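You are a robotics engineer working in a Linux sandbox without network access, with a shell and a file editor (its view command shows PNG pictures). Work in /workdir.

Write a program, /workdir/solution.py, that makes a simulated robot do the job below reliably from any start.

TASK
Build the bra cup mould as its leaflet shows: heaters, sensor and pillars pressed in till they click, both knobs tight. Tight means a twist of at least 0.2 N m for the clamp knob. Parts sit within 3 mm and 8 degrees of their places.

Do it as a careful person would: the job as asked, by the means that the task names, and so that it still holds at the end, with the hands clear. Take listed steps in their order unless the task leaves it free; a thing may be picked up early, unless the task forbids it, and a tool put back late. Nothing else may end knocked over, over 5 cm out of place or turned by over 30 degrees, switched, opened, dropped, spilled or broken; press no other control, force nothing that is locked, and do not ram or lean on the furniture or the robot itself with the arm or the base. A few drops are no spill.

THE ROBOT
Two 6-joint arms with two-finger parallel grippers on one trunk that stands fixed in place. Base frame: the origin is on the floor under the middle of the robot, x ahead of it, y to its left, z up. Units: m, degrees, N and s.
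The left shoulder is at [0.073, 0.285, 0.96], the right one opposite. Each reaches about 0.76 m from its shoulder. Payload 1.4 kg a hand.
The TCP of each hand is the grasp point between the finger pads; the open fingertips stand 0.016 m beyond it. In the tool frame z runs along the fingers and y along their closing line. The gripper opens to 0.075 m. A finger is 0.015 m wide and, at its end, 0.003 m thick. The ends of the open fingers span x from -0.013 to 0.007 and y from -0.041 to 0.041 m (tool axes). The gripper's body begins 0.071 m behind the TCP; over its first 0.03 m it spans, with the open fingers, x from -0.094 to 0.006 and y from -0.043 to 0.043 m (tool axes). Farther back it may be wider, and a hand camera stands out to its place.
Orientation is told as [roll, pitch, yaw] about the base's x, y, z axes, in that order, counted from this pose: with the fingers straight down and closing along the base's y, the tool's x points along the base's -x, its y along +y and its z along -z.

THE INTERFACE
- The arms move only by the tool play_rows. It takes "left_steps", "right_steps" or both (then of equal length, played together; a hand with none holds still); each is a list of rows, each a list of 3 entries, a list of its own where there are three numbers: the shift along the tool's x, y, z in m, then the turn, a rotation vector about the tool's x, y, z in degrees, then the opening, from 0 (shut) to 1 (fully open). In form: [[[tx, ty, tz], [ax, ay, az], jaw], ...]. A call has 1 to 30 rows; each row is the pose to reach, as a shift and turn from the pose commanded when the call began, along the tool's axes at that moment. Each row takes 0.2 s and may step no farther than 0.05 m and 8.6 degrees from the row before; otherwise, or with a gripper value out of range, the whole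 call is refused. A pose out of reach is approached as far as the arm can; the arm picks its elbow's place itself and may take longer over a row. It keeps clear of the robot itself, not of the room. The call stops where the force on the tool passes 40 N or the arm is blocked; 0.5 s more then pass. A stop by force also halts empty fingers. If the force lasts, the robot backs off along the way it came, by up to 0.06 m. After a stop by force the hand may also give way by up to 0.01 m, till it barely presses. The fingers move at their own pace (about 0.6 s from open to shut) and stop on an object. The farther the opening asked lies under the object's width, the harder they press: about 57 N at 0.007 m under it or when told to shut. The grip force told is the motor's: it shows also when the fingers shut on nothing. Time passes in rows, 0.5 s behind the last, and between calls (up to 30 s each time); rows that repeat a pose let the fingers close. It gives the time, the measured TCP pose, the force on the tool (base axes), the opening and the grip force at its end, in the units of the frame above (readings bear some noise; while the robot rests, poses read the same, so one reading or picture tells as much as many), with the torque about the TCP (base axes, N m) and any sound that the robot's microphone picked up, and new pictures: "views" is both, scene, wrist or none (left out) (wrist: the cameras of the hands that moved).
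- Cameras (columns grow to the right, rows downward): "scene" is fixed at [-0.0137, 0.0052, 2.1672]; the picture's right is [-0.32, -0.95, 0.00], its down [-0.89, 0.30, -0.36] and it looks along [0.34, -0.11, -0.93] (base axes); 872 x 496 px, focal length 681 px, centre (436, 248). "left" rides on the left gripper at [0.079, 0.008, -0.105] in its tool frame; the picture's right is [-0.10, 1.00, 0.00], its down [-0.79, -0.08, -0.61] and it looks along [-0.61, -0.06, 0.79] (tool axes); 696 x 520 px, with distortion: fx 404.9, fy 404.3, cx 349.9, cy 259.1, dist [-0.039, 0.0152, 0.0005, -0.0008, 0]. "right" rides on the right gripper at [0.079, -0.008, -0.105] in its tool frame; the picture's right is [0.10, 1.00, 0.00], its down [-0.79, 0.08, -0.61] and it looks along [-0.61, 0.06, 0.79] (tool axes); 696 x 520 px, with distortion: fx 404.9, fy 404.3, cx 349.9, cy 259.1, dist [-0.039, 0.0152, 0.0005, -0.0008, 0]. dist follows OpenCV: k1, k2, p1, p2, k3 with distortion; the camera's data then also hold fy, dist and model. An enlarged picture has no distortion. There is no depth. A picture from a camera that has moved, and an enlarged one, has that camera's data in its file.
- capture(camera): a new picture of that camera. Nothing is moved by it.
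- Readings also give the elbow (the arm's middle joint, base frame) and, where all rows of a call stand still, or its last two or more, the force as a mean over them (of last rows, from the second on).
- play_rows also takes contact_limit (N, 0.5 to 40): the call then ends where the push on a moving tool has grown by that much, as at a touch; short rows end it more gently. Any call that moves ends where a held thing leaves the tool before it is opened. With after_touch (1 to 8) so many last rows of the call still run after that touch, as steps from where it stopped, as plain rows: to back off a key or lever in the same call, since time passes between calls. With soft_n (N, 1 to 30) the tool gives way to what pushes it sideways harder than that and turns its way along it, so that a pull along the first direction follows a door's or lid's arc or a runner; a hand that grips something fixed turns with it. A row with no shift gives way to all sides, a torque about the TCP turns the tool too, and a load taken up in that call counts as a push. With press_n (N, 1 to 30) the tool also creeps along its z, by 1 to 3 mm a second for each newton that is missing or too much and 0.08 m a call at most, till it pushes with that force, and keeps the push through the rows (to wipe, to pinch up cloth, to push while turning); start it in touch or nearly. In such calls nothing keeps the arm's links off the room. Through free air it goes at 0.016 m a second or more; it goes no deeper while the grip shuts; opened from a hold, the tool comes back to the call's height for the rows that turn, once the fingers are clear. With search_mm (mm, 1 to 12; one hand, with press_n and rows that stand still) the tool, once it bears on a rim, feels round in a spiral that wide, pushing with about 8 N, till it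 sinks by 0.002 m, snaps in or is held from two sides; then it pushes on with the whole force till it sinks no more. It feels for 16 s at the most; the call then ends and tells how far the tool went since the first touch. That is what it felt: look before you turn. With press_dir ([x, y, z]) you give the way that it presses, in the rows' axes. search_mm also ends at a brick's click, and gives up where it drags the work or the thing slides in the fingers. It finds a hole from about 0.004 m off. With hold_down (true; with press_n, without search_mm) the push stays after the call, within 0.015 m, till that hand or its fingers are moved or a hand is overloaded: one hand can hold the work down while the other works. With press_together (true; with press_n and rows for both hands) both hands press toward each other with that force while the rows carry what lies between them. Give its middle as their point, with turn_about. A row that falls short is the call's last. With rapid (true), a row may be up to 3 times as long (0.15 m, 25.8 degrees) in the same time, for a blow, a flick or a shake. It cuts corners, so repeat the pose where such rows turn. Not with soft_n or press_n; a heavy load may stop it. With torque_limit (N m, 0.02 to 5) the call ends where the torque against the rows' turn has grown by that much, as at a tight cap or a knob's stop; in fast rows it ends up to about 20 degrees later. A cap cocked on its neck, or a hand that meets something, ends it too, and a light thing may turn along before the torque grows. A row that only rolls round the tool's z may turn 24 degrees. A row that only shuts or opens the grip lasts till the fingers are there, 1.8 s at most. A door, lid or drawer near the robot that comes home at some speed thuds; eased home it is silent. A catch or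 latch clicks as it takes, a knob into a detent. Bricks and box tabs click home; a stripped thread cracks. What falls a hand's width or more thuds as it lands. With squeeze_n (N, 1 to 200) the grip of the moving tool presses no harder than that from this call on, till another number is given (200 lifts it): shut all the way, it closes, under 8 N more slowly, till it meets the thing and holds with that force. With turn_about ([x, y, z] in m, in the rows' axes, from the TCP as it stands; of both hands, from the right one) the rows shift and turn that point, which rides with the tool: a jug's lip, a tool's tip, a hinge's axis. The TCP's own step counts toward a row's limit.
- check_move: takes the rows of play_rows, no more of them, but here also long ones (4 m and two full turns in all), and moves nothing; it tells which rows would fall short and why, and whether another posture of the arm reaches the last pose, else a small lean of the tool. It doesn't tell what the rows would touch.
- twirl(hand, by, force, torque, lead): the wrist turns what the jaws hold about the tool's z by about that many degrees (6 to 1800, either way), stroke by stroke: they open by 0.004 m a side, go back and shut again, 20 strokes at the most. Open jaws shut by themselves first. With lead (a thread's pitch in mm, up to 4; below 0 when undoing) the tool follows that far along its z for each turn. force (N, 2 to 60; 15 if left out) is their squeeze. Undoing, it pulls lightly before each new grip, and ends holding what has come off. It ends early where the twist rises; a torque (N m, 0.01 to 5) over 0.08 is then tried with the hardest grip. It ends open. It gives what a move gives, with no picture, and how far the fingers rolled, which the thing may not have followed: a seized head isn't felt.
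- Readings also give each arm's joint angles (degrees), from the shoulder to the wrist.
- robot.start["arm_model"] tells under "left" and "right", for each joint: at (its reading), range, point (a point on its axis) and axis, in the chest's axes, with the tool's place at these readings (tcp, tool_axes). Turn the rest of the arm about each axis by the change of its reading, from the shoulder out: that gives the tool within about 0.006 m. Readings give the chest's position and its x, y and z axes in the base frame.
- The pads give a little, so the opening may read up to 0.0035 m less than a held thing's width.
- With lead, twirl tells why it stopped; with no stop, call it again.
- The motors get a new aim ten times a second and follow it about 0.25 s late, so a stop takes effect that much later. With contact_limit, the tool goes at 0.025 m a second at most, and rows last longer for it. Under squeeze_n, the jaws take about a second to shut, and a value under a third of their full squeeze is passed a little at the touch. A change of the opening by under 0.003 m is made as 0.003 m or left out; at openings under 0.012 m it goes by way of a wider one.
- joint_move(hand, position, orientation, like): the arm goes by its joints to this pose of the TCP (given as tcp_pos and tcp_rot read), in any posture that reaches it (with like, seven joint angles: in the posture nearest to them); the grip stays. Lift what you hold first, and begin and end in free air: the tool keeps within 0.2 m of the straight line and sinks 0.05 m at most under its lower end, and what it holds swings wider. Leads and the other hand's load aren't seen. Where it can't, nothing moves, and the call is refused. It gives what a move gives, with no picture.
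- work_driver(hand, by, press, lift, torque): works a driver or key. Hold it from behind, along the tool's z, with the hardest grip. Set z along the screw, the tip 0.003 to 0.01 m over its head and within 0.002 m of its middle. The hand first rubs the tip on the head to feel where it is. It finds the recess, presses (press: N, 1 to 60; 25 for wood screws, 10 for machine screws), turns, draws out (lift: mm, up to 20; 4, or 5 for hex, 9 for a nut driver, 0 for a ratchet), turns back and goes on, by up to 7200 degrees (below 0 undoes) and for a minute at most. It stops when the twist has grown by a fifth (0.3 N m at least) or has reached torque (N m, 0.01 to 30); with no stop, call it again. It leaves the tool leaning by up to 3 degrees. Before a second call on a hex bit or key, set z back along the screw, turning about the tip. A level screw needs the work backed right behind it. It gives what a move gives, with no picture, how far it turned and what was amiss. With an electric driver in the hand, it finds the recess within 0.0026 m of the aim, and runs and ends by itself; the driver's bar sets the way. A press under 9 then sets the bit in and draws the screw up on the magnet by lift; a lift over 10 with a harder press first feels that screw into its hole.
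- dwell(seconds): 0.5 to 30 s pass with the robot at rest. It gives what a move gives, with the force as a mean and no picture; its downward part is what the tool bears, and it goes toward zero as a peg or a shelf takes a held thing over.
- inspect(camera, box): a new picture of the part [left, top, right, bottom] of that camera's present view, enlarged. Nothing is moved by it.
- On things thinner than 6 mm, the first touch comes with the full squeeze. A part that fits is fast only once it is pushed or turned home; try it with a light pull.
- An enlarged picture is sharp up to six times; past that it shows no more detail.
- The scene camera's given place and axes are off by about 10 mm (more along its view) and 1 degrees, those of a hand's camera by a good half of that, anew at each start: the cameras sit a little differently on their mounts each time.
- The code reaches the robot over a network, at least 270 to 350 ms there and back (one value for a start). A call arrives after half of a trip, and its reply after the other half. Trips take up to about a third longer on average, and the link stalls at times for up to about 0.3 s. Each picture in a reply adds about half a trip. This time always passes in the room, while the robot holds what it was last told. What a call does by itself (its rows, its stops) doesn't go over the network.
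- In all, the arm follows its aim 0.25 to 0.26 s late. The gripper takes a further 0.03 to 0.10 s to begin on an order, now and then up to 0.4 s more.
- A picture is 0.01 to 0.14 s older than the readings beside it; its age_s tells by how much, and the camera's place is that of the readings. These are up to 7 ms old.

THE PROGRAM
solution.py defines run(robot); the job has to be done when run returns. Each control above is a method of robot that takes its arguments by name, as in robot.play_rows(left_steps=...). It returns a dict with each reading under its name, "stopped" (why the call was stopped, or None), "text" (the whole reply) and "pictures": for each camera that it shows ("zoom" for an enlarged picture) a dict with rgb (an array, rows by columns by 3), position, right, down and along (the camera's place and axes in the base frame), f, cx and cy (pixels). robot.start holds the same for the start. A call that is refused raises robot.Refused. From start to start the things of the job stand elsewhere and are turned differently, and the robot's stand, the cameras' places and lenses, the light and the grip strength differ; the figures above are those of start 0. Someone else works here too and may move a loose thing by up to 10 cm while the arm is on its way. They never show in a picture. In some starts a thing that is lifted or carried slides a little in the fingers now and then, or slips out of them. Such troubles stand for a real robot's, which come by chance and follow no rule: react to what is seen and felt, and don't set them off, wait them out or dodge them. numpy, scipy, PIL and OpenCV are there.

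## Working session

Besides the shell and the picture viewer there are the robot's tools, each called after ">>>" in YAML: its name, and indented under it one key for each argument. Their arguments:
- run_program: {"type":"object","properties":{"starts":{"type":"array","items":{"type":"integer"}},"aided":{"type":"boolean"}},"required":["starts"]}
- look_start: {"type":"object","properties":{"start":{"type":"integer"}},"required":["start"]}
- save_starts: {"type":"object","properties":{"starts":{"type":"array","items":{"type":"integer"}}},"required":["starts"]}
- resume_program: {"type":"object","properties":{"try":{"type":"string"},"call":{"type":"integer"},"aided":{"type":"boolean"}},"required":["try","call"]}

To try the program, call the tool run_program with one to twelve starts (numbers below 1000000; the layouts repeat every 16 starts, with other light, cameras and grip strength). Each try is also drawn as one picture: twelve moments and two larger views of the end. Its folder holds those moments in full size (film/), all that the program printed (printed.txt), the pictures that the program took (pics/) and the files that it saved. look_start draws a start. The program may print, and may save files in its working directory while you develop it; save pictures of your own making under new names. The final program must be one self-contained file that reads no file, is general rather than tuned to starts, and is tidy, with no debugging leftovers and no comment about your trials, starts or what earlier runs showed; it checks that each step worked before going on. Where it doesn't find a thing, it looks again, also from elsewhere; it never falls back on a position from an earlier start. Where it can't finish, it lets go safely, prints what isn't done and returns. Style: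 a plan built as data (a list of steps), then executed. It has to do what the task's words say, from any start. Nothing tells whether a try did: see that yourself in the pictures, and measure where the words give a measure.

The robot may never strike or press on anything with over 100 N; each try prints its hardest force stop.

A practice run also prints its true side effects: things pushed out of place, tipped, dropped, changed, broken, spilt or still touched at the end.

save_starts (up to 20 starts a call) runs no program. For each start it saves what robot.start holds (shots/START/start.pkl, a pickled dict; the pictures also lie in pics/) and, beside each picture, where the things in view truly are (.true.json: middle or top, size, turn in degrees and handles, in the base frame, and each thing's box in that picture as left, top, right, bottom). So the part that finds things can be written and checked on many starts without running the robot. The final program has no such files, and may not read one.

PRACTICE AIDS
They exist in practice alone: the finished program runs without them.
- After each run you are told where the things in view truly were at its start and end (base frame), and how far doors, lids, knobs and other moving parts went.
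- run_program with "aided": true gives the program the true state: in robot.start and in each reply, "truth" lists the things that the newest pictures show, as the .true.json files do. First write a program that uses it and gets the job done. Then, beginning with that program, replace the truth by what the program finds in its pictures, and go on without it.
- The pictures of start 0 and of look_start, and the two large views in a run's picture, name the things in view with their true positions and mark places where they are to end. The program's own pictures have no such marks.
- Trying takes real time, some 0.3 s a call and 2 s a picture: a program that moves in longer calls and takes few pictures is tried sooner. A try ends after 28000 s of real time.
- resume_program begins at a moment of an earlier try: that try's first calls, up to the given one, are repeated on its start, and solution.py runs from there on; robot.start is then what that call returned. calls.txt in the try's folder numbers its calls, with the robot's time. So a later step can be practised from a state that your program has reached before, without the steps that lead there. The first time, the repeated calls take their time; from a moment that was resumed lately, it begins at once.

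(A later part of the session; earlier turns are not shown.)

```bash
cd /workdir; cat dev/src/45_finding.py dev/src/50_motion.py dev/src/70_planning.py
```

```text
# ------------------------------------------------------------------ finding things

SURE = 1.05  # the merit of a fit above which it hardly ever is a mistake


def overhead(picture, height, step):
    """Pixels of a grid on a level plane round the picture's middle, and which of them show."""
    middle = picture.on_level(picture.centre * [1, 0.7], height)
    middle = picture.eye + (middle - picture.eye) * min(1.0, 0.5 / np.linalg.norm(middle - picture.eye))
    radius = np.clip(1.1 * np.linalg.norm(middle - picture.eye), 0.15, 0.32)
    x, y = np.meshgrid(*[np.arange(v - radius, v + radius, step) for v in middle[:2]])
    points = np.stack([x, y, np.full(x.shape, height)], -1)
    pixels = picture.project(points)
    steep = picture.eye[2] - height > 0.3 * np.linalg.norm(points - picture.eye, axis=2)
    return points, pixels, picture.sees(pixels) & steep & (picture.sample(picture.clear, pixels) > 0)


def tint_map(tone, shown, tint, table_tone):
    """How much each pixel has of a tint: 1 is just enough."""
    red, green, blue = np.moveaxis(tone - table_tone, -1, 0)
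    if tint in ("white", "black"):
        light = (red + green + blue) / 3
        coarse = np.where(shown, light, np.median(light[shown]))[::3, ::3]
        around = cv2.medianBlur(np.clip(128 + 60 * coarse, 0, 255).astype(np.uint8), 15)
        contrast = light - (cv2.resize(around, light.shape[::-1]) - 128.0) / 60
        colourless = np.abs(red - blue) < 0.25
        return colourless * np.clip(contrast / (0.1 if tint == "white" else -0.4), -1, 2.5)
    return np.clip({"blue": (blue - red) / 0.35,
                    "yellow": (green - blue - np.abs(red - green)) / 0.35,
                    "red": (red - green - np.abs(green - blue)) / 0.2,
                    "steel": np.minimum(blue - red, 0.1) / 0.06,
                    "wood": np.minimum(red - green, green - blue) / 0.07}[tint], 0, 2.5)


def seeds(picture, kind, level, table_tone):
    """Points at which a thing of this kind may show: by its colour, or else all over."""
    step = max(kind.size / 12, 1.2 * MM)
    points, pixels, shown = overhead(picture, level + kind.rests[0][0] * MM, step)
    if not shown.any():
        return np.zeros((0, 3))
    if not kind.tint:
        every = int(0.06 / step)
        return points[::every, ::every][cv2.dilate(shown.astype(np.uint8), disc(every // 3))[::every, ::every] > 0]
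    amount = shown * tint_map(picture.sample(picture.tone, pixels), shown, kind.tint, table_tone)
    amount = cv2.GaussianBlur(amount.astype(np.float32), (0, 0), 0.3 * kind.size / step)
    if kind is DIE:
        return points[::7, ::7][amount[::7, ::7] > 0.6]
    peaks = (amount > 0.7) & (amount >= cv2.dilate(amount, disc(int(0.9 * kind.size / step))))
    return points[peaks][np.argsort(-amount[peaks])]


def slack_of(kind, scale=1.0):
    """How far a thing's pose may be off from where it was thought to lie."""
    if kind is DIE:
        return freedom([4 * scale] * 3, [6 * scale] * 3)
    if kind.round:
        return freedom([3 * scale, 3 * scale, 1.0], [0.5, 0.5, 6 * scale])
    return freedom([4 * scale, 4 * scale, 1.5], [1.5 if kind is FRAME else 0.3] * 2 + [2 * scale])


def rested(kind, T):
    """The pose nearest to T in which a small part lies or stands flat on the table or on the plate."""
    height, tilt, spot = min(kind.rests, key=lambda rest: abs(np.cos(rest[1] * DEG) - T[2, 2]))
    x, y, z = (T @ shift(z=spot * MM))[:3, 3]
    level = TABLE if z - height * MM < (TABLE + PLATE_TOP) / 2 else PLATE_TOP
    return shift(x, y, level) @ rot("z", np.arctan2(T[1, 2], T[0, 2])) @ rest_pose(height, tilt, spot)


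def refit(pictures, kind, start, others, scale=1.0, tries=4):
    """The best of a few fits of a thing that lies near a pose."""
    twists, chance = slack_of(kind, scale), np.random.default_rng(0)
    best = fit_outline(pictures, kind.shape, start, twists, 5 * MM * scale, others)
    for _ in range(tries - 1):
        nudged = moved(best.pose, twists @ chance.normal(size=6) * [1, 1, kind is DIE, kind is DIE, kind is DIE, 1])
        best = max(best, fit_outline(pictures, kind.shape, nudged, twists, 3 * MM, others), key=lambda fit: fit.support)
    return best


def sightings(picture, kind, level, points, others):
    """Fits of things of a kind that rest on a level near some points, the best first."""
    spread, step = kind.spread
    offsets = np.stack(grid(*[np.arange(-spread, spread + 1e-6, step) * MM] * 2, [0.0]), 1)
    guesses = []
    for pixel in picture.project(points):
        poses = []
        for height, tilt, spot in kind.rests:
            headings = np.arange(0, 360, 4 if not kind.round else 15 if tilt % 180 else 360) * DEG
            place = picture.on_level(pixel, level + height * MM)
            poses += list(shift(*place[:2], level) @ rot("z", headings) @ rest_pose(height, tilt, spot))
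        guesses += search_outline([picture], kind.shape, poses, offsets, 0.7 * step * MM, 3)
    guesses.sort(key=lambda guess: -guess[0])
    fits = [fit_outline([picture], kind.shape, T, slack_of(kind), 1.2 * step * MM, others)
            for score, T in guesses[:3 * kind.count + 6] if score > 0.15]
    return sorted(fits, key=lambda fit: -fit.merit)


@dataclass(eq=False)
class Thing:
    """A thing on the bench. It may sit in a host, and is done once it is fitted to the mould."""
    kind: Kind
    pose: np.ndarray
    merit: float = 0.0
    host: "Thing" = None
    done: bool = False

    @property
    def solids(self):
        return self.kind.shape.solids.at(self.pose)

    @property
    def middle(self):
        return (self.pose @ shift(z=self.kind.middle))[:3, 3]


@dataclass
class Place:
    """Where a thing may be put: its pose, how deep it goes into which host there, and a cost."""
    pose: np.ndarray
    depth: float = 0.0
    host: Thing = None
    cost: float = 0.0
# ------------------------------------------------------------------ moving clear of things

# A finger in slices along the tool's z: from, to, back edge, front edge and thickness, in mm.
FINGER_SLICES = np.array([(16, 11, -4, 7, 3.5), (11, 4, -8, 7, 5), (4, -6, -13, 8, 8), (-6, -18, -20, 9, 11),
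                          (-18, -30, -29, 10, 15), (-30, -42, -42, 12, 19), (-42, -51, -64, 13, 22),
                          (-51, -66, -93, 15, 26)])
FOLDED = np.array([0, -22, 98, 82, 0, 0]) * DEG
FOLDED_ARM = box((-0.16, 0.31), (-0.075, 0.075), (0.09, 0.43))


def hand_solids(opening):
    """Fingers and gripper body in the tool frame."""
    solids = box((-0.094, 0.018), (-0.05, 0.05), (-0.1, -0.066))
    for high, low, back, front, thick in FINGER_SLICES * MM:
        for sense in (-1, 1):
            solids += box((back, front), sorted([sense * opening / 2, sense * (opening / 2 + thick)]), (low, high))
    return solids


def skin(solids, spacing=9 * MM):
    """Points that cover the surface of some solids."""
    points = []
    for T, half, is_round in zip(solids.poses, solids.halves, solids.rounds):
        local = np.stack(grid(*[np.linspace(-1, 1, int(2 * h / spacing) + 2) for h in half]), 1)
        local = local[np.abs(local).max(1) > 0.999]
        if is_round:
            local[:, :2] = unit(local[:, :2]) * np.abs(local[:, :2]).max(1, keepdims=True)
        points.append(apply(T, local * half))
    return np.concatenate(points)


@lru_cache(maxsize=64)
def hand_balls(arm, opening):
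    """Balls (x, y, z, radius) in the tool frame that cover the hand and its camera with a margin."""
    points = np.unique(np.round(skin(hand_solids(opening), 14 * MM) / (2 * MM)), axis=0, return_index=True)[1]
    points = skin(hand_solids(opening), 14 * MM)[points]
    camera = box((-0.01, 0.01), (-0.01, 0.01), (-0.024, 0)).at(arm.given_mount)
    rod = np.linspace(camera.poses[0, :3, 3], [-0.02, 0, -0.122], 9)[1:]
    motor = np.linspace([-HAND_OFFSET, 0, -0.11], [-HAND_OFFSET, 0, -HAND_LENGTH], 4)
    return np.vstack([np.c_[group, np.broadcast_to(radius, len(group))] for group, radius in (
        (points, np.clip(-0.03 * points[:, 2], 0, 3 * MM)), (skin(camera, 0.02), 2.5 * MM), (rod, 0.012), (motor, 0.036))])


def lowest(arm, q, balls):
    """The height of the lowest of the tool's balls, for each q."""
    tcp = arm.base @ forward(q)
    return np.min(tcp[..., 2, :3] @ balls[:, :3].T - balls[:, 3], -1) + tcp[..., 2, 3]


def clearance(arm, q, solids, balls):
    """The least gap between the arm with these balls on its tool and the solids, for each q."""
    _, elbow, pitch, yaw, tcp = (arm.base @ T for T in link_frames(q))
    links = np.stack([yaw[:, :3, 3]] + [pitch[:, :3, 3] * (1 - k) + elbow[:, :3, 3] * k for k in (0, 0.2, 0.4, 0.6)], 1)
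    points = np.concatenate([apply(tcp, balls[:, :3]), links], 1)
    radii = np.r_[balls[:, 3], np.full(links.shape[1], 0.04)]
    gaps = np.empty(points.shape[:2])
    for group, far in ((radii < 0.01, 0.035), (radii >= 0.01, 0.07)):
        gaps[:, group] = solids.distance(points[:, group], far) - radii[group]
    return gaps.min(1)


def joint_path(corners, stride=0.03):
    """Joint angles through some corners, in even steps that ease off at both ends."""
    weights = np.array([0.55, 0.55, 0.4, 0.3, 0.3, 0.25])
    lengths = np.r_[0, np.cumsum(np.linalg.norm(np.diff(corners, axis=0) * weights, axis=1) + 1e-9)]
    count = int(lengths[-1] / stride) + 2
    even = np.arange(1, count + 1) / count
    along = lengths[-1] * (even - np.sin(2 * np.pi * even) / (2 * np.pi) * min(1.0, 6 / count))
    return np.stack([np.interp(along, lengths, column) for column in np.transpose(corners)], 1)


def route(arm, start, goal, solids, balls, chance):
    """A joint path that keeps clear, by lifting at the shoulder, folding the arm or swerving on the way."""
    def detours(q):
        lifted = [q - [0, angle * DEG, 0, 0, 0, 0] for angle in (0, 5, 11, 20)]
        return lifted + [q + share * (FOLDED - q) * [0, 1, 1, 1, 1, 0] for share in (0.5, 1.0)]

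    ends, ups, downs = np.array([start, goal]), detours(start), detours(goal)
    ways = [[ups[a], downs[b]] for a, b in sorted(itertools.product(range(6), repeat=2), key=sum)]
    ways += [[ups[a], (ups[4] + downs[4]) / 2 + chance.normal(size=6) * 20 * DEG, downs[b] + chance.normal(size=6) * 2 * b * DEG]
             for a, b in chance.integers(6, size=(60, 2))]
    end_gaps, end_heights = clearance(arm, ends, solids, balls) - 2 * MM, lowest(arm, ends, balls) - 3 * MM
    best, best_gap = None, -0.01
    for way in ways:
        corners = np.array([start, *way, goal])
        path = joint_path(corners, 0.014)
        away = np.linalg.norm(forward(path)[:, None, :3, 3] - forward(ends)[:, :3, 3], axis=2)
        gap = (lowest(arm, path, balls) - np.minimum((end_heights + 0.5 * np.maximum(away - 0.02, 0)).min(1), TABLE + 0.07)).min()
        if gap > best_gap and arm.room(corners).min() >= min(0.0, arm.room(ends).min()):
            gap = min(gap, (clearance(arm, path, solids, balls) - np.minimum((end_gaps + 0.2 * away).min(1), 0.02)).min())
            if gap > best_gap:
                best, best_gap = joint_path(corners), gap
            if gap >= 0:
                break
    return best


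def viewpoints(arm, targets, distances, slants, solids, chance):
    """Joint angles, drawn by chance, from which the camera sees a target a little above the fingertips."""
    count = 6000
    heading, spin = chance.uniform(-np.pi, np.pi, (2, count))
    cameras = (shift(*chance.choice(targets, count).T) @ tool_axes(heading, chance.uniform(*slants, count) * DEG, spin)
               @ shift(z=-chance.uniform(*distances, count)) @ rot("x", -14 * DEG))
    q = arm.solve(cameras @ inverse(arm.mount))
    q = q[arm.room(q) > 6 * DEG][:150]
    return q[clearance(arm, q, solids, hand_balls(arm, FULL_OPENING)) > 0.025]
# ------------------------------------------------------------------ choosing grasps

BACK = shift(z=-0.055)
HOVER = 0.022
LEG_COST = 2.5


def free_places(bench, thing, keep_off=Solids()):
    """Places where a thing may be put down for a while: bare spots of the table, and free holes."""
    kind, spots = thing.kind, bench.spots
    others = bench.solids([thing]) + keep_off
    flawed = (bench.bare <= 0) & (thing.solids.distance(spots) > 0.025)
    gaps = np.min([others.distance(spots + 0.012 * Z, 0.1), others.distance(spots + 0.05 * Z, 0.1),
                   cKDTree(spots[flawed & (bench.on_table(spots, 0.02) | kind.round)]).query(spots)[0] + 0.015], 0)
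    far = np.min([np.linalg.norm(spots[:, :2] - arm.base[:2, 3], axis=1) for arm in bench.arms], 0)
    middles = spots[bench.on_table(spots, 0.033) & ~flawed & (far < 0.58) & (gaps > 0.02)]
    rest = kind.rests[0]
    headings = np.arange(0, 360 if kind.round else 180, 30 if rest[1] else 360 if kind.round else 10) * DEG
    poses = shift(*middles.T)[:, None] @ rot("z", headings) @ rest_pose(*rest)
    hull = np.unique(np.round(apply(rest_pose(*rest), skin(kind.shape.solids, 0.03))[:, :2], 2), axis=0)
    feet = apply(shift(*middles.T)[:, None] @ rot("z", headings), np.c_[hull, np.zeros(len(hull))])
    room = gaps[cKDTree(spots).query(feet)[1]].min(2)
    room[room <= 0.012] = 0
    places = []
    while room.size and room.max() > 0.012:
        best = np.minimum(room, 0.06).mean(1).argmax()
        places += [Place(T, cost=2 * np.exp(-gap / 0.02)) for T, gap in zip(poses[best], room[best]) if gap > 0.012]
        room[np.linalg.norm(middles - middles[best], axis=1) < 0.1 - 0.3 * kind.size] = 0
    for host in bench.loose(RACK) + bench.loose(DIE_RACK) + [bench.mould] * (kind in SNAPS):
        if (host.kind, kind) in SEATS:
            places += [replace(seat, cost=0.8) for seat in bench.seats(host, kind)]
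    return places


def stations(tools, depth):
    """The tool's poses at a place, drawn back from it, and lifted off it."""
    return np.array([tools, tools @ BACK, raised(tools, depth + HOVER)])


def reach_costs(arm, tools, depths):
    """What it costs an arm to work with its tool at these poses, whatever stands round them."""
    costs = np.full(tools.shape[:-2], np.inf)
    tilt = np.arccos(np.clip(-tools[..., 2, 2], -1, 1))
    corners = np.c_[arm.given_mount[:3, 3], (0, 0.008, 0.012), (0, -0.008, 0.012), (-0.093, 0.02, -0.051), (-0.093, -0.02, -0.051)]
    hopeful = ((tilt < 63 * DEG) & (tools[..., 2, 3] + np.min(tools[..., 2, :3] @ corners, -1) > TABLE)
               & (np.linalg.norm(tools[..., :2, 3] - arm.base[:2, 3], axis=-1) < 0.76))
    depths = np.broadcast_to(depths, costs.shape)[hopeful]
    room = arm.room(arm.solve(stations(tools[hopeful], depths))).min(0)
    flat_view = np.maximum(0, (tools[hopeful] @ arm.mount)[:, 2, 2] + 0.5)
    costs[hopeful] = np.where(room > 3 * DEG, np.exp(-room / (8 * DEG)) + np.where(depths > 0, 1.0, 0.3)
                              * ((tilt[hopeful] / (45 * DEG)) ** 2 + flat_view), np.inf)
    return costs


def room_costs(bench, arm, thing, grasp, tools, depth, margin=1.5 * MM):
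    """What it costs to work with the tool at these poses among all that stands there."""
    costs = reach_costs(arm, tools, depth)
    balls = hand_balls(arm, grasp.opening)
    costs[np.min(tools[:, 2, :3] @ balls[:, :3].T - balls[:, 3], 1) + tools[:, 2, 3] < TABLE - 2.7 * MM + margin] = np.inf
    hopeful = np.flatnonzero(np.isfinite(costs))
    if len(hopeful):
        tools = tools[hopeful]
        poses = np.r_[stations(tools, depth), [tools @ shift(z=-0.025), raised(tools, depth / 2 + 0.008)]]
        gaps = clearance(arm, arm.solve(poses.reshape(-1, 4, 4)), bench.obstacles(arm, [thing]), balls).reshape(len(poses), -1).min(0)
        costs[hopeful] += np.where(gaps > margin - 0.7 * MM, 2.5 * np.exp(-np.maximum(gaps, 0) / (3.5 * MM)), np.inf)
    return costs


def makeshift_grasps(bench, thing, count=5000):
    """A few grasps, drawn by chance, that just get hold of a small thing where it is awkward to reach."""
    kind, axis, lying = thing.kind, thing.pose[:3, 2], abs(thing.pose[2, 2]) < 0.5
    heading, tilt, roll = bench.chance.uniform([-180, 0, -32], [180, 60, 32], (count, 3)).T * DEG
    tools = tool_axes(heading, tilt, roll * lying)
    along, climbs = np.abs(tools[:, :3, 1] @ axis), np.abs(tools[:, 2, :3]).T
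    widths = 2 * kind.radius * np.sqrt(1 - along ** 2) + kind.length * along
    openings = np.round(widths + bench.chance.choice([9 * MM, 14 * MM], count), 3)
    spots = np.where(along > 0.8, kind.length / 2, kind.middle) if lying else kind.length / 2 + np.sign(axis[2]) * (kind.length / 2 - 5 * MM)
    points = thing.pose[:3, 3] + np.outer(spots * np.ones(count), axis)
    bites = np.minimum((points[:, 2] - TABLE - 6 * MM * climbs[0] - (openings / 2 + 3 * MM) * climbs[1] + 2 * MM * climbs[1]) / climbs[2], 6 * MM)
    tools = shift(*points.T) @ tools @ shift(-1 * MM, 0, bites - 16 * MM)
    fees = 1 + 3 * climbs[1] + 2 * along * np.sqrt(1 - along ** 2) - 100 * bites
    grasps = []
    for arm in bench.arms:
        costs = np.where((bites > 0) & (openings < FULL_OPENING), fees + reach_costs(arm, tools, 0.0), np.inf)
        hopeful = np.flatnonzero(np.isfinite(costs))
        for k in hopeful[np.argsort(costs[hopeful] + bench.chance.uniform(0, 1, len(hopeful)))][:200]:
            grasp = Grasp(inverse(thing.pose) @ tools[k], widths[k], openings[k], fees[k] + 1, firm=False)
            if len(grasps) < 12 and np.isfinite(room_costs(bench, arm, thing, grasp, tools[k, None], 0.0)[0]):
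                grasps.append(grasp)
    return grasps


@dataclass
class Leg:
    """One carry of a thing: by which arm and grasp, with which spin, to where, and the whole way's cost."""
    thing: Thing
    arm: Arm
    grasp: Grasp
    spin: np.ndarray
    place: Place
    cost: float


def plan_leg(bench, thing, goals, stops=(), makeshifts=()):
    """The first leg of the cheapest way that takes a thing to one of the goals, perhaps by way of stops."""
    kind, grasps = thing.kind, [*thing.kind.grasps, *makeshifts]
    places = [Place(thing.pose, 0.02 if thing.host or kind is DIE else 0.0), *goals, *stops]
    poses, depths, fees = (np.array([getattr(place, name) for place in places]) for name in ("pose", "depth", "cost"))
    tools = poses[:, None, None] @ (kind.spins @ np.array([grasp.pose for grasp in grasps])[:, None])
    ways = list(itertools.product(bench.arms, grasps))
    costs = np.concatenate([reach_costs(arm, tools, depths[:, None, None]) for arm in bench.arms], 1)
    costs[np.ix_((np.abs(poses[:, 2, 2] - poses[0, 2, 2]) > 0.5) | (depths > 0), [not grasp.firm for _, grasp in ways])] = np.inf
    way_fees = LEG_COST + np.array([grasp.cost for _, grasp in ways])
    is_goal = np.array([False] + [True] * len(goals) + [False] * len(stops))
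    checked = set()
    for _ in range(600):
        best, ahead = costs.min(2), np.where(is_goal, 0.0, np.inf)
        for _ in range(4):
            arrival = best + (ahead + fees)[:, None]
            departure = best + arrival[1:].min(0) + way_fees
            ahead = np.where(is_goal, 0.0, departure.min(1))
        if not np.isfinite(ahead[0]):
            return None
        chain, at = [], 0
        while not is_goal[at] and len(chain) < 8:
            way = departure[at].argmin()
            chain += [(at, way), (at := 1 + arrival[1:, way].argmin(), way)]
        if checked.issuperset(chain):
            log("plan", kind.name, round(ahead[0], 1), len(checked), " ".join(f"{at}{ways[w][0].side[0]}{w % len(grasps)}:{best[at, w]:.1f}" for at, w in chain))  # dev
            return Leg(thing, *ways[chain[0][1]], kind.spins[costs[chain[0]].argmin()], places[chain[1][0]], ahead[0])
        for at, way in set(chain) - checked:
            costs[at, way] = room_costs(bench, ways[way][0], thing, ways[way][1], tools[at, way % len(grasps)], depths[at])
            checked.add((at, way))
    return None
```

```bash
cd /workdir; cat dev/src/60_bench.py
```

```text
# ------------------------------------------------------------------ the bench


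class Bench:
    """What is known of the work table, and how the arms move over it and look at it."""

    def __init__(self, robot):
        self.arms = [Arm(robot, side) for side in ("right", "left")]
        self.mould = self.table = None
        self.front, self.left_end = -0.2, 0.5
        self.leaflet = Solids()
        self.unknown = box((0.22, 1.2), (-1.0, 0.7), (TABLE, 0.85))
        self.things = []
        self.spots = self.bare = None
        self.table_tones = {arm.side: [] for arm in self.arms}
        self.last_pictures = {}
        self.chance = np.random.default_rng(0)

    def loose(self, kind):
        return [thing for thing in self.things if thing.kind is kind and not thing.done]

    def guests(self, host):
        return [thing for thing in self.things if thing.host is host]

    def solids(self, without=()):
        """Everything on the table."""
        return sum((thing.solids for thing in self.things if thing not in without and not self.holder(thing)), self.leaflet)

    def holder(self, thing):
        return next((arm for arm in self.arms if arm.held is thing), None)

    def other(self, arm):
        return self.arms[arm is self.arms[0]]

    def obstacles(self, arm, without=()):
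        """All but the table top that this arm has to keep off."""
        edge = min(0.18, self.table[0, 3] + self.front - 0.05) if self.mould else 0.18
        platform = box((-0.2, edge), (-0.47, 0.47), (0.835, 0.9))
        solids = TRUNK + platform + FOLDED_ARM.at(self.other(arm).given_base) + self.unknown + self.solids(without)
        return solids + (NEIGHBOURS + COLUMN.at(shift(0, self.left_end))).at(self.table) if self.mould else solids

    def on_table(self, points, margin=0.0):
        x, y, _ = apply(inverse(self.table), points).T
        return (x > self.front + margin) & (x < self.front + TABLE_DEPTH - margin) & (y > margin - 0.68) & (y < self.left_end - margin)

    def set_pose(self, thing, T):
        """Note a thing's pose; what sits in it goes along."""
        for guest in self.guests(thing):
            guest.pose = T @ inverse(thing.pose) @ guest.pose
        thing.pose = T

    def shape_of(self, host):
        shape = host.kind.shape
        for guest in self.guests(host):
            shape = shape.plus(guest.kind.shape, (inverse(host.pose) @ guest.pose)[:3, 3])
        return shape

    # ---- moving

    def travel(self, arm, goals, opening=None):
        """Take an arm through free air to the first of some postures that it can get to."""
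        self.fold(self.other(arm))
        self.steer(arm, goals, arm.opening if opening is None else opening)

    def fold(self, arm):
        if np.abs(arm.joints - FOLDED).max() > 8 * DEG:
            self.steer(arm, [FOLDED], arm.opening)

    def steer(self, arm, goals, opening):
        balls = hand_balls(arm, max(arm.width, opening))
        if arm.held:
            load = skin(arm.held.kind.shape.solids.at(inverse(arm.grasp.pose)), max(9 * MM, arm.held.kind.size / 6))
            balls = np.r_[balls, np.c_[load, np.zeros(len(load))]]
        for goal in goals[:6]:
            if arm.lost:
                arm.resync()
            path = route(arm, arm.joints, goal, self.obstacles(arm), balls, self.chance)
            if path is not None:
                arm.opening = opening
                try:
                    return arm.follow(path)
                except Trouble:
                    if arm.held:
                        raise
        raise Trouble(f"the {arm.side} arm finds no free way")

    def views_of(self, arm, point, nearest):
        """Postures from which the camera looks down at a point, from about as near as told."""
        for farther in (0.0, 0.05, 0.1, 0.2):
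            q = viewpoints(arm, [point], (nearest, nearest + 0.04 + farther), (0, 45 + 100 * farther), self.obstacles(arm), self.chance)
            if len(q) > 20:
                break
        return q

    def view(self, arm, point, nearest, like):
        """A picture of a point from a steep place, in a posture like the given one."""
        q = self.views_of(arm, point, nearest)
        steep = -(arm.base @ forward(q) @ arm.mount)[:, 2, 2]
        self.travel(arm, q[np.argsort(np.linalg.norm(q - like, axis=1) - 2 * steep)], FULL_OPENING)
        return self.look(arm)

    def look(self, arm, box=None):
        picture = arm.look(box)
        picture.cover(hand_solids(arm.width).at(arm.tool))
        keep(picture, f"p{arm.robot.n}")  # dev
        return picture

    # ---- calibrating on the plate

    def see_plate(self, picture, slack):
        """The plate's pose as its holes show in this picture, or None."""
        holes = np.multiply(PLATE_HOLES, MM)
        T, matched = match_holes(picture, holes, PLATE_TOP, slack, self.mould.pose if self.mould else None)
        if len(matched) < 5:
            return None
        points = np.c_[holes[list(matched), :2], np.zeros(len(matched))]
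        pixels, twists = np.array(list(matched.values())), freedom([30] * 3, [5] * 3)
        amounts = least_squares(lambda a: np.r_[(picture.project(apply(moved(T, twists @ a), points)) - pixels).ravel(), a],
                                np.zeros(6), loss="soft_l1").x
        fit = fit_outline([picture], PLATE.shape, moved(T, twists @ amounts), freedom([5] * 3, [1.5] * 3), 3 * MM)
        return fit.pose if fit.support > 0.55 else None

    def find_plate(self, arm):
        for x, y in ((0.52, -0.07), (0.45, -0.2), (0.62, -0.1), (0.45, 0.05)) * 2:
            q = viewpoints(arm, [(x, y, PLATE_TOP)], (0.38, 0.44), (15, 45), self.obstacles(arm), self.chance)
            if len(q):
                self.travel(arm, q[np.abs(q - arm.joints).sum(1).argsort()])
                picture = self.look(arm)
                T = self.see_plate(picture, 0.2)
                if T is not None:
                    self.mould = Thing(PLATE, flat(T, PLATE_TOP), done=True)
                    self.things.append(self.mould)
                    arm.calibrate(self.mould.pose @ inverse(T) @ picture.place)
                    self.centre_on(arm)
                    return
        raise Trouble("the plate is not in sight")

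    def locate_plate(self, arm):
        """Find the plate anew after it has moved."""
        for attempt in range(4):
            T = self.see_plate(self.view(arm, self.mould.middle, 0.27 + 0.03 * attempt, arm.joints), 0.06)
            if T is not None:
                log("plate", mm(difference(T, self.mould.pose)))  # dev
                return self.set_pose(self.mould, flat(T, PLATE_TOP))
        raise Trouble("the plate is not in sight")

    def centre_on(self, arm):
        """Shift and turn the world frame so that this arm's base lies where the robot tells it."""
        change = flat(arm.given_base) @ inverse(flat(arm.base @ rot("z", arm.errors[6])))
        self.mould.pose = change @ self.mould.pose
        arm.views = [(joints, change @ place) for joints, place in arm.views]
        arm.calibrate(arm.views.pop()[1])
        self.table, self.leaflet = self.mould.pose, WIDE_LEAFLET.at(self.mould.pose)

    def calibrate(self, arm, count=9):
        """Look at the plate from postures that differ much and fit the arm's errors; give the pictures."""
        taken, pictures = [arm.joints], []
        for attempt in range(2 * count):
            q = self.views_of(arm, self.mould.middle, 0.36 - 0.035 * min(len(arm.views), 3))
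            novelty = np.linalg.norm((q[:, None] - taken) * [2, 1, 1, 1, 1, 0.5], axis=2).min(1)
            steep = -(arm.base @ forward(q) @ arm.mount)[:, 2, 2]
            self.travel(arm, q[np.argsort(-novelty if arm.views else 0.3 * np.abs(q[:, 4]) - steep - attempt * novelty)])
            taken.append(arm.joints)
            picture = self.look(arm)
            T = self.see_plate(picture, 0.2 if len(arm.views) < 3 else 0.06)
            log(arm.side, attempt, None if T is None else mm(difference(T, self.mould.pose)))  # dev
            if T is not None:
                arm.calibrate(self.mould.pose @ inverse(T) @ picture.place)
                pictures.append(picture)
                if arm is self.arms[0]:
                    self.centre_on(arm)
            if len(arm.views) >= count:
                break
        if len(pictures) < 5:
            raise Trouble(f"the {arm.side} camera does not make out the plate")
        self.last_pictures[arm.side] = pictures[-1]
        return [Picture(p.rgb, p.f, p.centre, place).cover(p.screen.at(place @ inverse(p.place)))
                for p, (_, place) in zip(pictures, arm.views[-len(pictures):])]

    def find_leaflet(self, pictures):
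        """Place the leaflet, and by it the table's edges."""
        offsets = np.stack(grid(np.arange(-0.05, 0.051, 0.004), np.arange(-0.08, 0.081, 0.005), [0.0]), 1)
        plate = flat(self.mould.pose, TABLE)
        guesses = search_outline(pictures, LEAFLET, plate @ shift(0.148) @ rot("z", np.arange(-10, 11) * DEG), offsets, 3 * MM, 3)
        fit = max((fit_outline(pictures, LEAFLET, T, freedom([3, 3, 1], [0.1, 1, 0.7]), 4 * MM) for _, T in guesses),
                  key=lambda fit: fit.support)
        log("leaflet", fit.support, fit.count, mm(difference(fit.pose, self.mould.pose)))  # dev
        if fit.support > 0.4:
            self.leaflet = LEAFLET.solids.at(flat(fit.pose, TABLE))
        self.front = (inverse(plate) @ fit.pose)[0, 3] - LEAFLET_SETBACK
        spots = np.stack(grid(np.arange(0.1, 1.1, 0.015), np.arange(-1.0, 0.7, 0.015), [TABLE]), 1)
        self.spots = spots[self.on_table(spots, -0.03) & (self.leaflet.distance(spots) > 0.005)]
        self.bare = np.zeros(len(self.spots))

    # ---- finding the parts

    def sight(self, picture, eye, axes):
        """How well a camera like this picture's would show each spot of the table from a place."""
        rays = self.spots + 0.015 * Z - eye
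        length = np.linalg.norm(rays, axis=1)
        pixels = picture.project(picture.eye + rays @ axes @ picture.place[:3, :3].T)
        return (picture.sees(pixels) * picture.sample(picture.open_view, pixels[None])[0]
                * np.clip((-rays[:, 2] / length - 0.35) / 0.35, 0, 1) * np.clip((0.6 - length) / 0.17, 0, 1))

    def scan(self, need, least):
        """Pictures from the places that show most of the spots that need a look."""
        need = need * (self.solids().distance(self.spots + 0.01 * Z) > 0)
        arm = max(self.arms, key=lambda arm: np.abs(arm.joints - FOLDED).max())
        for _ in range(24):
            options = []
            for hand in (arm, self.other(arm)) if need.max() > 0.3 else ():
                q = viewpoints(hand, self.spots[need > 0.3], (0.3, 0.45), (0, 48), self.obstacles(hand), self.chance)
                for joints, camera in zip(q, hand.base @ forward(q) @ hand.mount):
                    gain = np.minimum(need, self.sight(self.last_pictures[hand.side], camera[:3, 3], camera[:3, :3])).sum()
                    options.append((gain / (1 + 0.08 * np.abs(joints - hand.joints).sum() + 0.6 * (hand is not arm)), hand, joints))
            if not options or max(option[0] for option in options) < least:
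                return
            options.sort(key=lambda option: -option[0])
            arm = options[0][1]
            self.travel(arm, [joints for _, hand, joints in options if hand is arm], FULL_OPENING)
            picture = self.look(arm)
            shown = self.sight(picture, picture.eye, picture.place[:3, :3])
            hidden = self.solids().hide(self.spots + 0.01 * Z, picture.eye)
            need = np.maximum(0, need - shown * np.where(hidden, 0.4, 1.0))
            self.note_table(picture, arm, (shown > 0) & ~hidden)
            yield picture, arm

    def note_table(self, picture, arm, shown):
        """Learn the table's colour, and which of its spots are bare."""
        tones = picture.sample(picture.tone, picture.project(self.spots)[None])[0]
        self.table_tones[arm.side].extend(tones[shown & self.on_table(self.spots, 0.02) & (np.ptp(tones, axis=1) < 0.35)])
        hue = np.ptp(tones - np.median(self.table_tones[arm.side], 0), axis=1)
        self.bare += shown * np.where(hue < 0.12, 1.0, -1.0)

    def detect(self, picture, arm, kind, level=TABLE):
        """Note the things of a kind that a picture shows on a level."""
        others = self.solids(self.loose(kind) + (self.loose(DIE_RACK) if kind is DIE else self.loose(DIE) * (kind is DIE_RACK)))
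        points = seeds(picture, kind, level, np.median(self.table_tones[arm.side], 0))
        points = points[self.on_table(points, -0.04) & (others.distance(points) > 2 * MM)]
        points = points[~others.hide(points, picture.eye)]
        if level > TABLE:
            points = points[others.distance(points * [1, 1, 0] + level * Z) < 2 * MM]
        for fit in sightings(picture, kind, level, points[:15] if kind.tint and kind is not DIE else points, others):
            thing = Thing(kind, rested(kind, fit.pose) if kind.small else fit.pose, fit.merit)
            hull = np.r_[skin(thing.solids), [thing.middle]]
            twins = [twin for twin in self.loose(kind) if twin.solids.distance(hull).min() < -1.5 * MM
                     or np.linalg.norm(twin.middle - thing.middle) < 0.7 * kind.size]
            if (fit.support > 0.55 and fit.count > 20 and np.mean(others.distance(hull) < -3 * MM) < 0.02
                    and all(twin.merit < fit.merit and not twin.host for twin in twins)):
                self.things = [other for other in self.things if other not in twins] + [thing]

    def surroundings(self, thing):
        """What may hide a thing in a picture."""
        return self.solids([thing] + (self.loose(DIE_RACK) if thing.kind is DIE else []))

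    def place_host(self, host, picture, others=None):
        """Correct the pose of the plate or a rack by a picture; tell whether it shows there."""
        fit = fit_outline([picture], self.shape_of(host), host.pose, freedom([3, 3, 1.5], [0.2, 0.2, 0.8]), 6 * MM,
                          self.solids([host] + self.guests(host)) + (others or Solids()))
        log("host", host.kind.name, round(fit.support, 2), fit.count, mm(difference(fit.pose, host.pose)))  # dev
        if fit.support > 0.45:
            self.set_pose(host, fit.pose)
        return fit.support > 0.45

    def recheck(self, thing, pictures):
        """Correct a thing's pose by close pictures; tell whether the last one shows it there."""
        kind, others, picture = thing.kind, self.surroundings(thing), pictures[-1]
        if kind is PLATE:
            return self.place_host(thing, picture)
        if thing.host:
            self.place_host(thing.host, picture)
            fit = fit_outline(pictures[-1:], kind.shape, thing.pose, freedom([1.5, 1.5, 0.5], [0.5] * 3), 3 * MM, others)
        else:
            fit = refit(pictures, kind, thing.pose, others)
            level = TABLE if thing.middle[2] < TABLE + 0.026 or not kind.small else PLATE_TOP
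            for guess in sightings(picture, kind, level, thing.middle[None], others)[:3] if kind.round else ():
                rival = refit(pictures, kind, guess.pose, others, tries=1)
                if rival.merit > 1.15 * fit.merit:
                    fit = rival
        last = fit_outline([picture], kind.shape, fit.pose, 0.3 * slack_of(kind), 2 * MM, others)
        log("recheck", kind.name, round(fit.support, 2), round(last.support, 2), last.count, mm(difference(fit.pose, thing.pose)))  # dev
        shows = last.support > (0.5 if len(pictures) == 1 else 0.33)
        if shows:
            thing.pose = rested(kind, fit.pose) if kind.small and not thing.host else fit.pose
        return shows

    def missing(self, kind):
        return kind.count - sum(thing.kind is kind and (thing.done or thing.merit > SURE) for thing in self.things)

    def survey(self):
        """Look over the whole table, and again while something is missing."""
        kinds = (RACK, FRAME, DIE, DIE_RACK, SPRING, KNOB, SENSOR, HEATER)
        for again in range(3):
            need = np.ones(len(self.spots))
            views = list(self.scan(need, 6 + 10 * again))
            for kind in kinds:
                for picture, arm in views if self.missing(kind) > 0 else ():
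                    self.detect(picture, arm, kind)
                found = sorted(self.loose(kind), key=lambda thing: -thing.merit)
                self.things = [thing for thing in self.things if thing not in found[kind.count + kind.round:]]
                if found and not kind.round:
                    found[0].pose = refit([p for p, _ in views], kind, found[0].pose, self.solids(found)).pose
                if kind is RACK and found and not self.guests(found[0]):
                    self.things += [Thing(PILLAR, place.pose, 2 * SURE, found[0]) for place in self.seats(found[0], PILLAR)]
            log("survey", len(views), [(t.kind.name, round(t.merit, 2), (t.middle / MM).round()) for t in self.things])  # dev
            if all(self.missing(kind) <= 0 for kind in kinds if kind is not DIE_RACK):
                break
        self.unknown = Solids()
        for thing in self.loose(FRAME) + self.loose(DIE):
            self.left_end = max(self.left_end, apply(inverse(self.table), skin(thing.solids))[:, 1].max())

    def search(self, kind, near):
        """Look for a thing that is not where it was: first round that place, then all over."""
        distance = np.linalg.norm(self.spots[:, :2] - near[:2], axis=1)
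        for need, least in ((1.0 * (distance < 0.15), 2), (np.ones(len(distance)), 8), (1.0 * (distance < 0.25), 2)):
            for picture, arm in self.scan(need, least):
                for level in (TABLE, PLATE_TOP):
                    self.detect(picture, arm, kind, level)
                    if self.missing(kind) <= 0:
                        return

    def seats(self, host, kind):
        """The host's seats for a kind that are still free."""
        places, height, depth = SEATS[host.kind, kind]
        seats = [Place(host.pose @ shift(x * MM, y * MM, height * MM), depth * MM, host) for x, y in places]
        return [seat for seat in seats if all(np.linalg.norm((thing.pose - seat.pose)[:2, 3]) > 0.01 or self.holder(thing)
                                              for thing in self.things if thing.kind is kind)]
```

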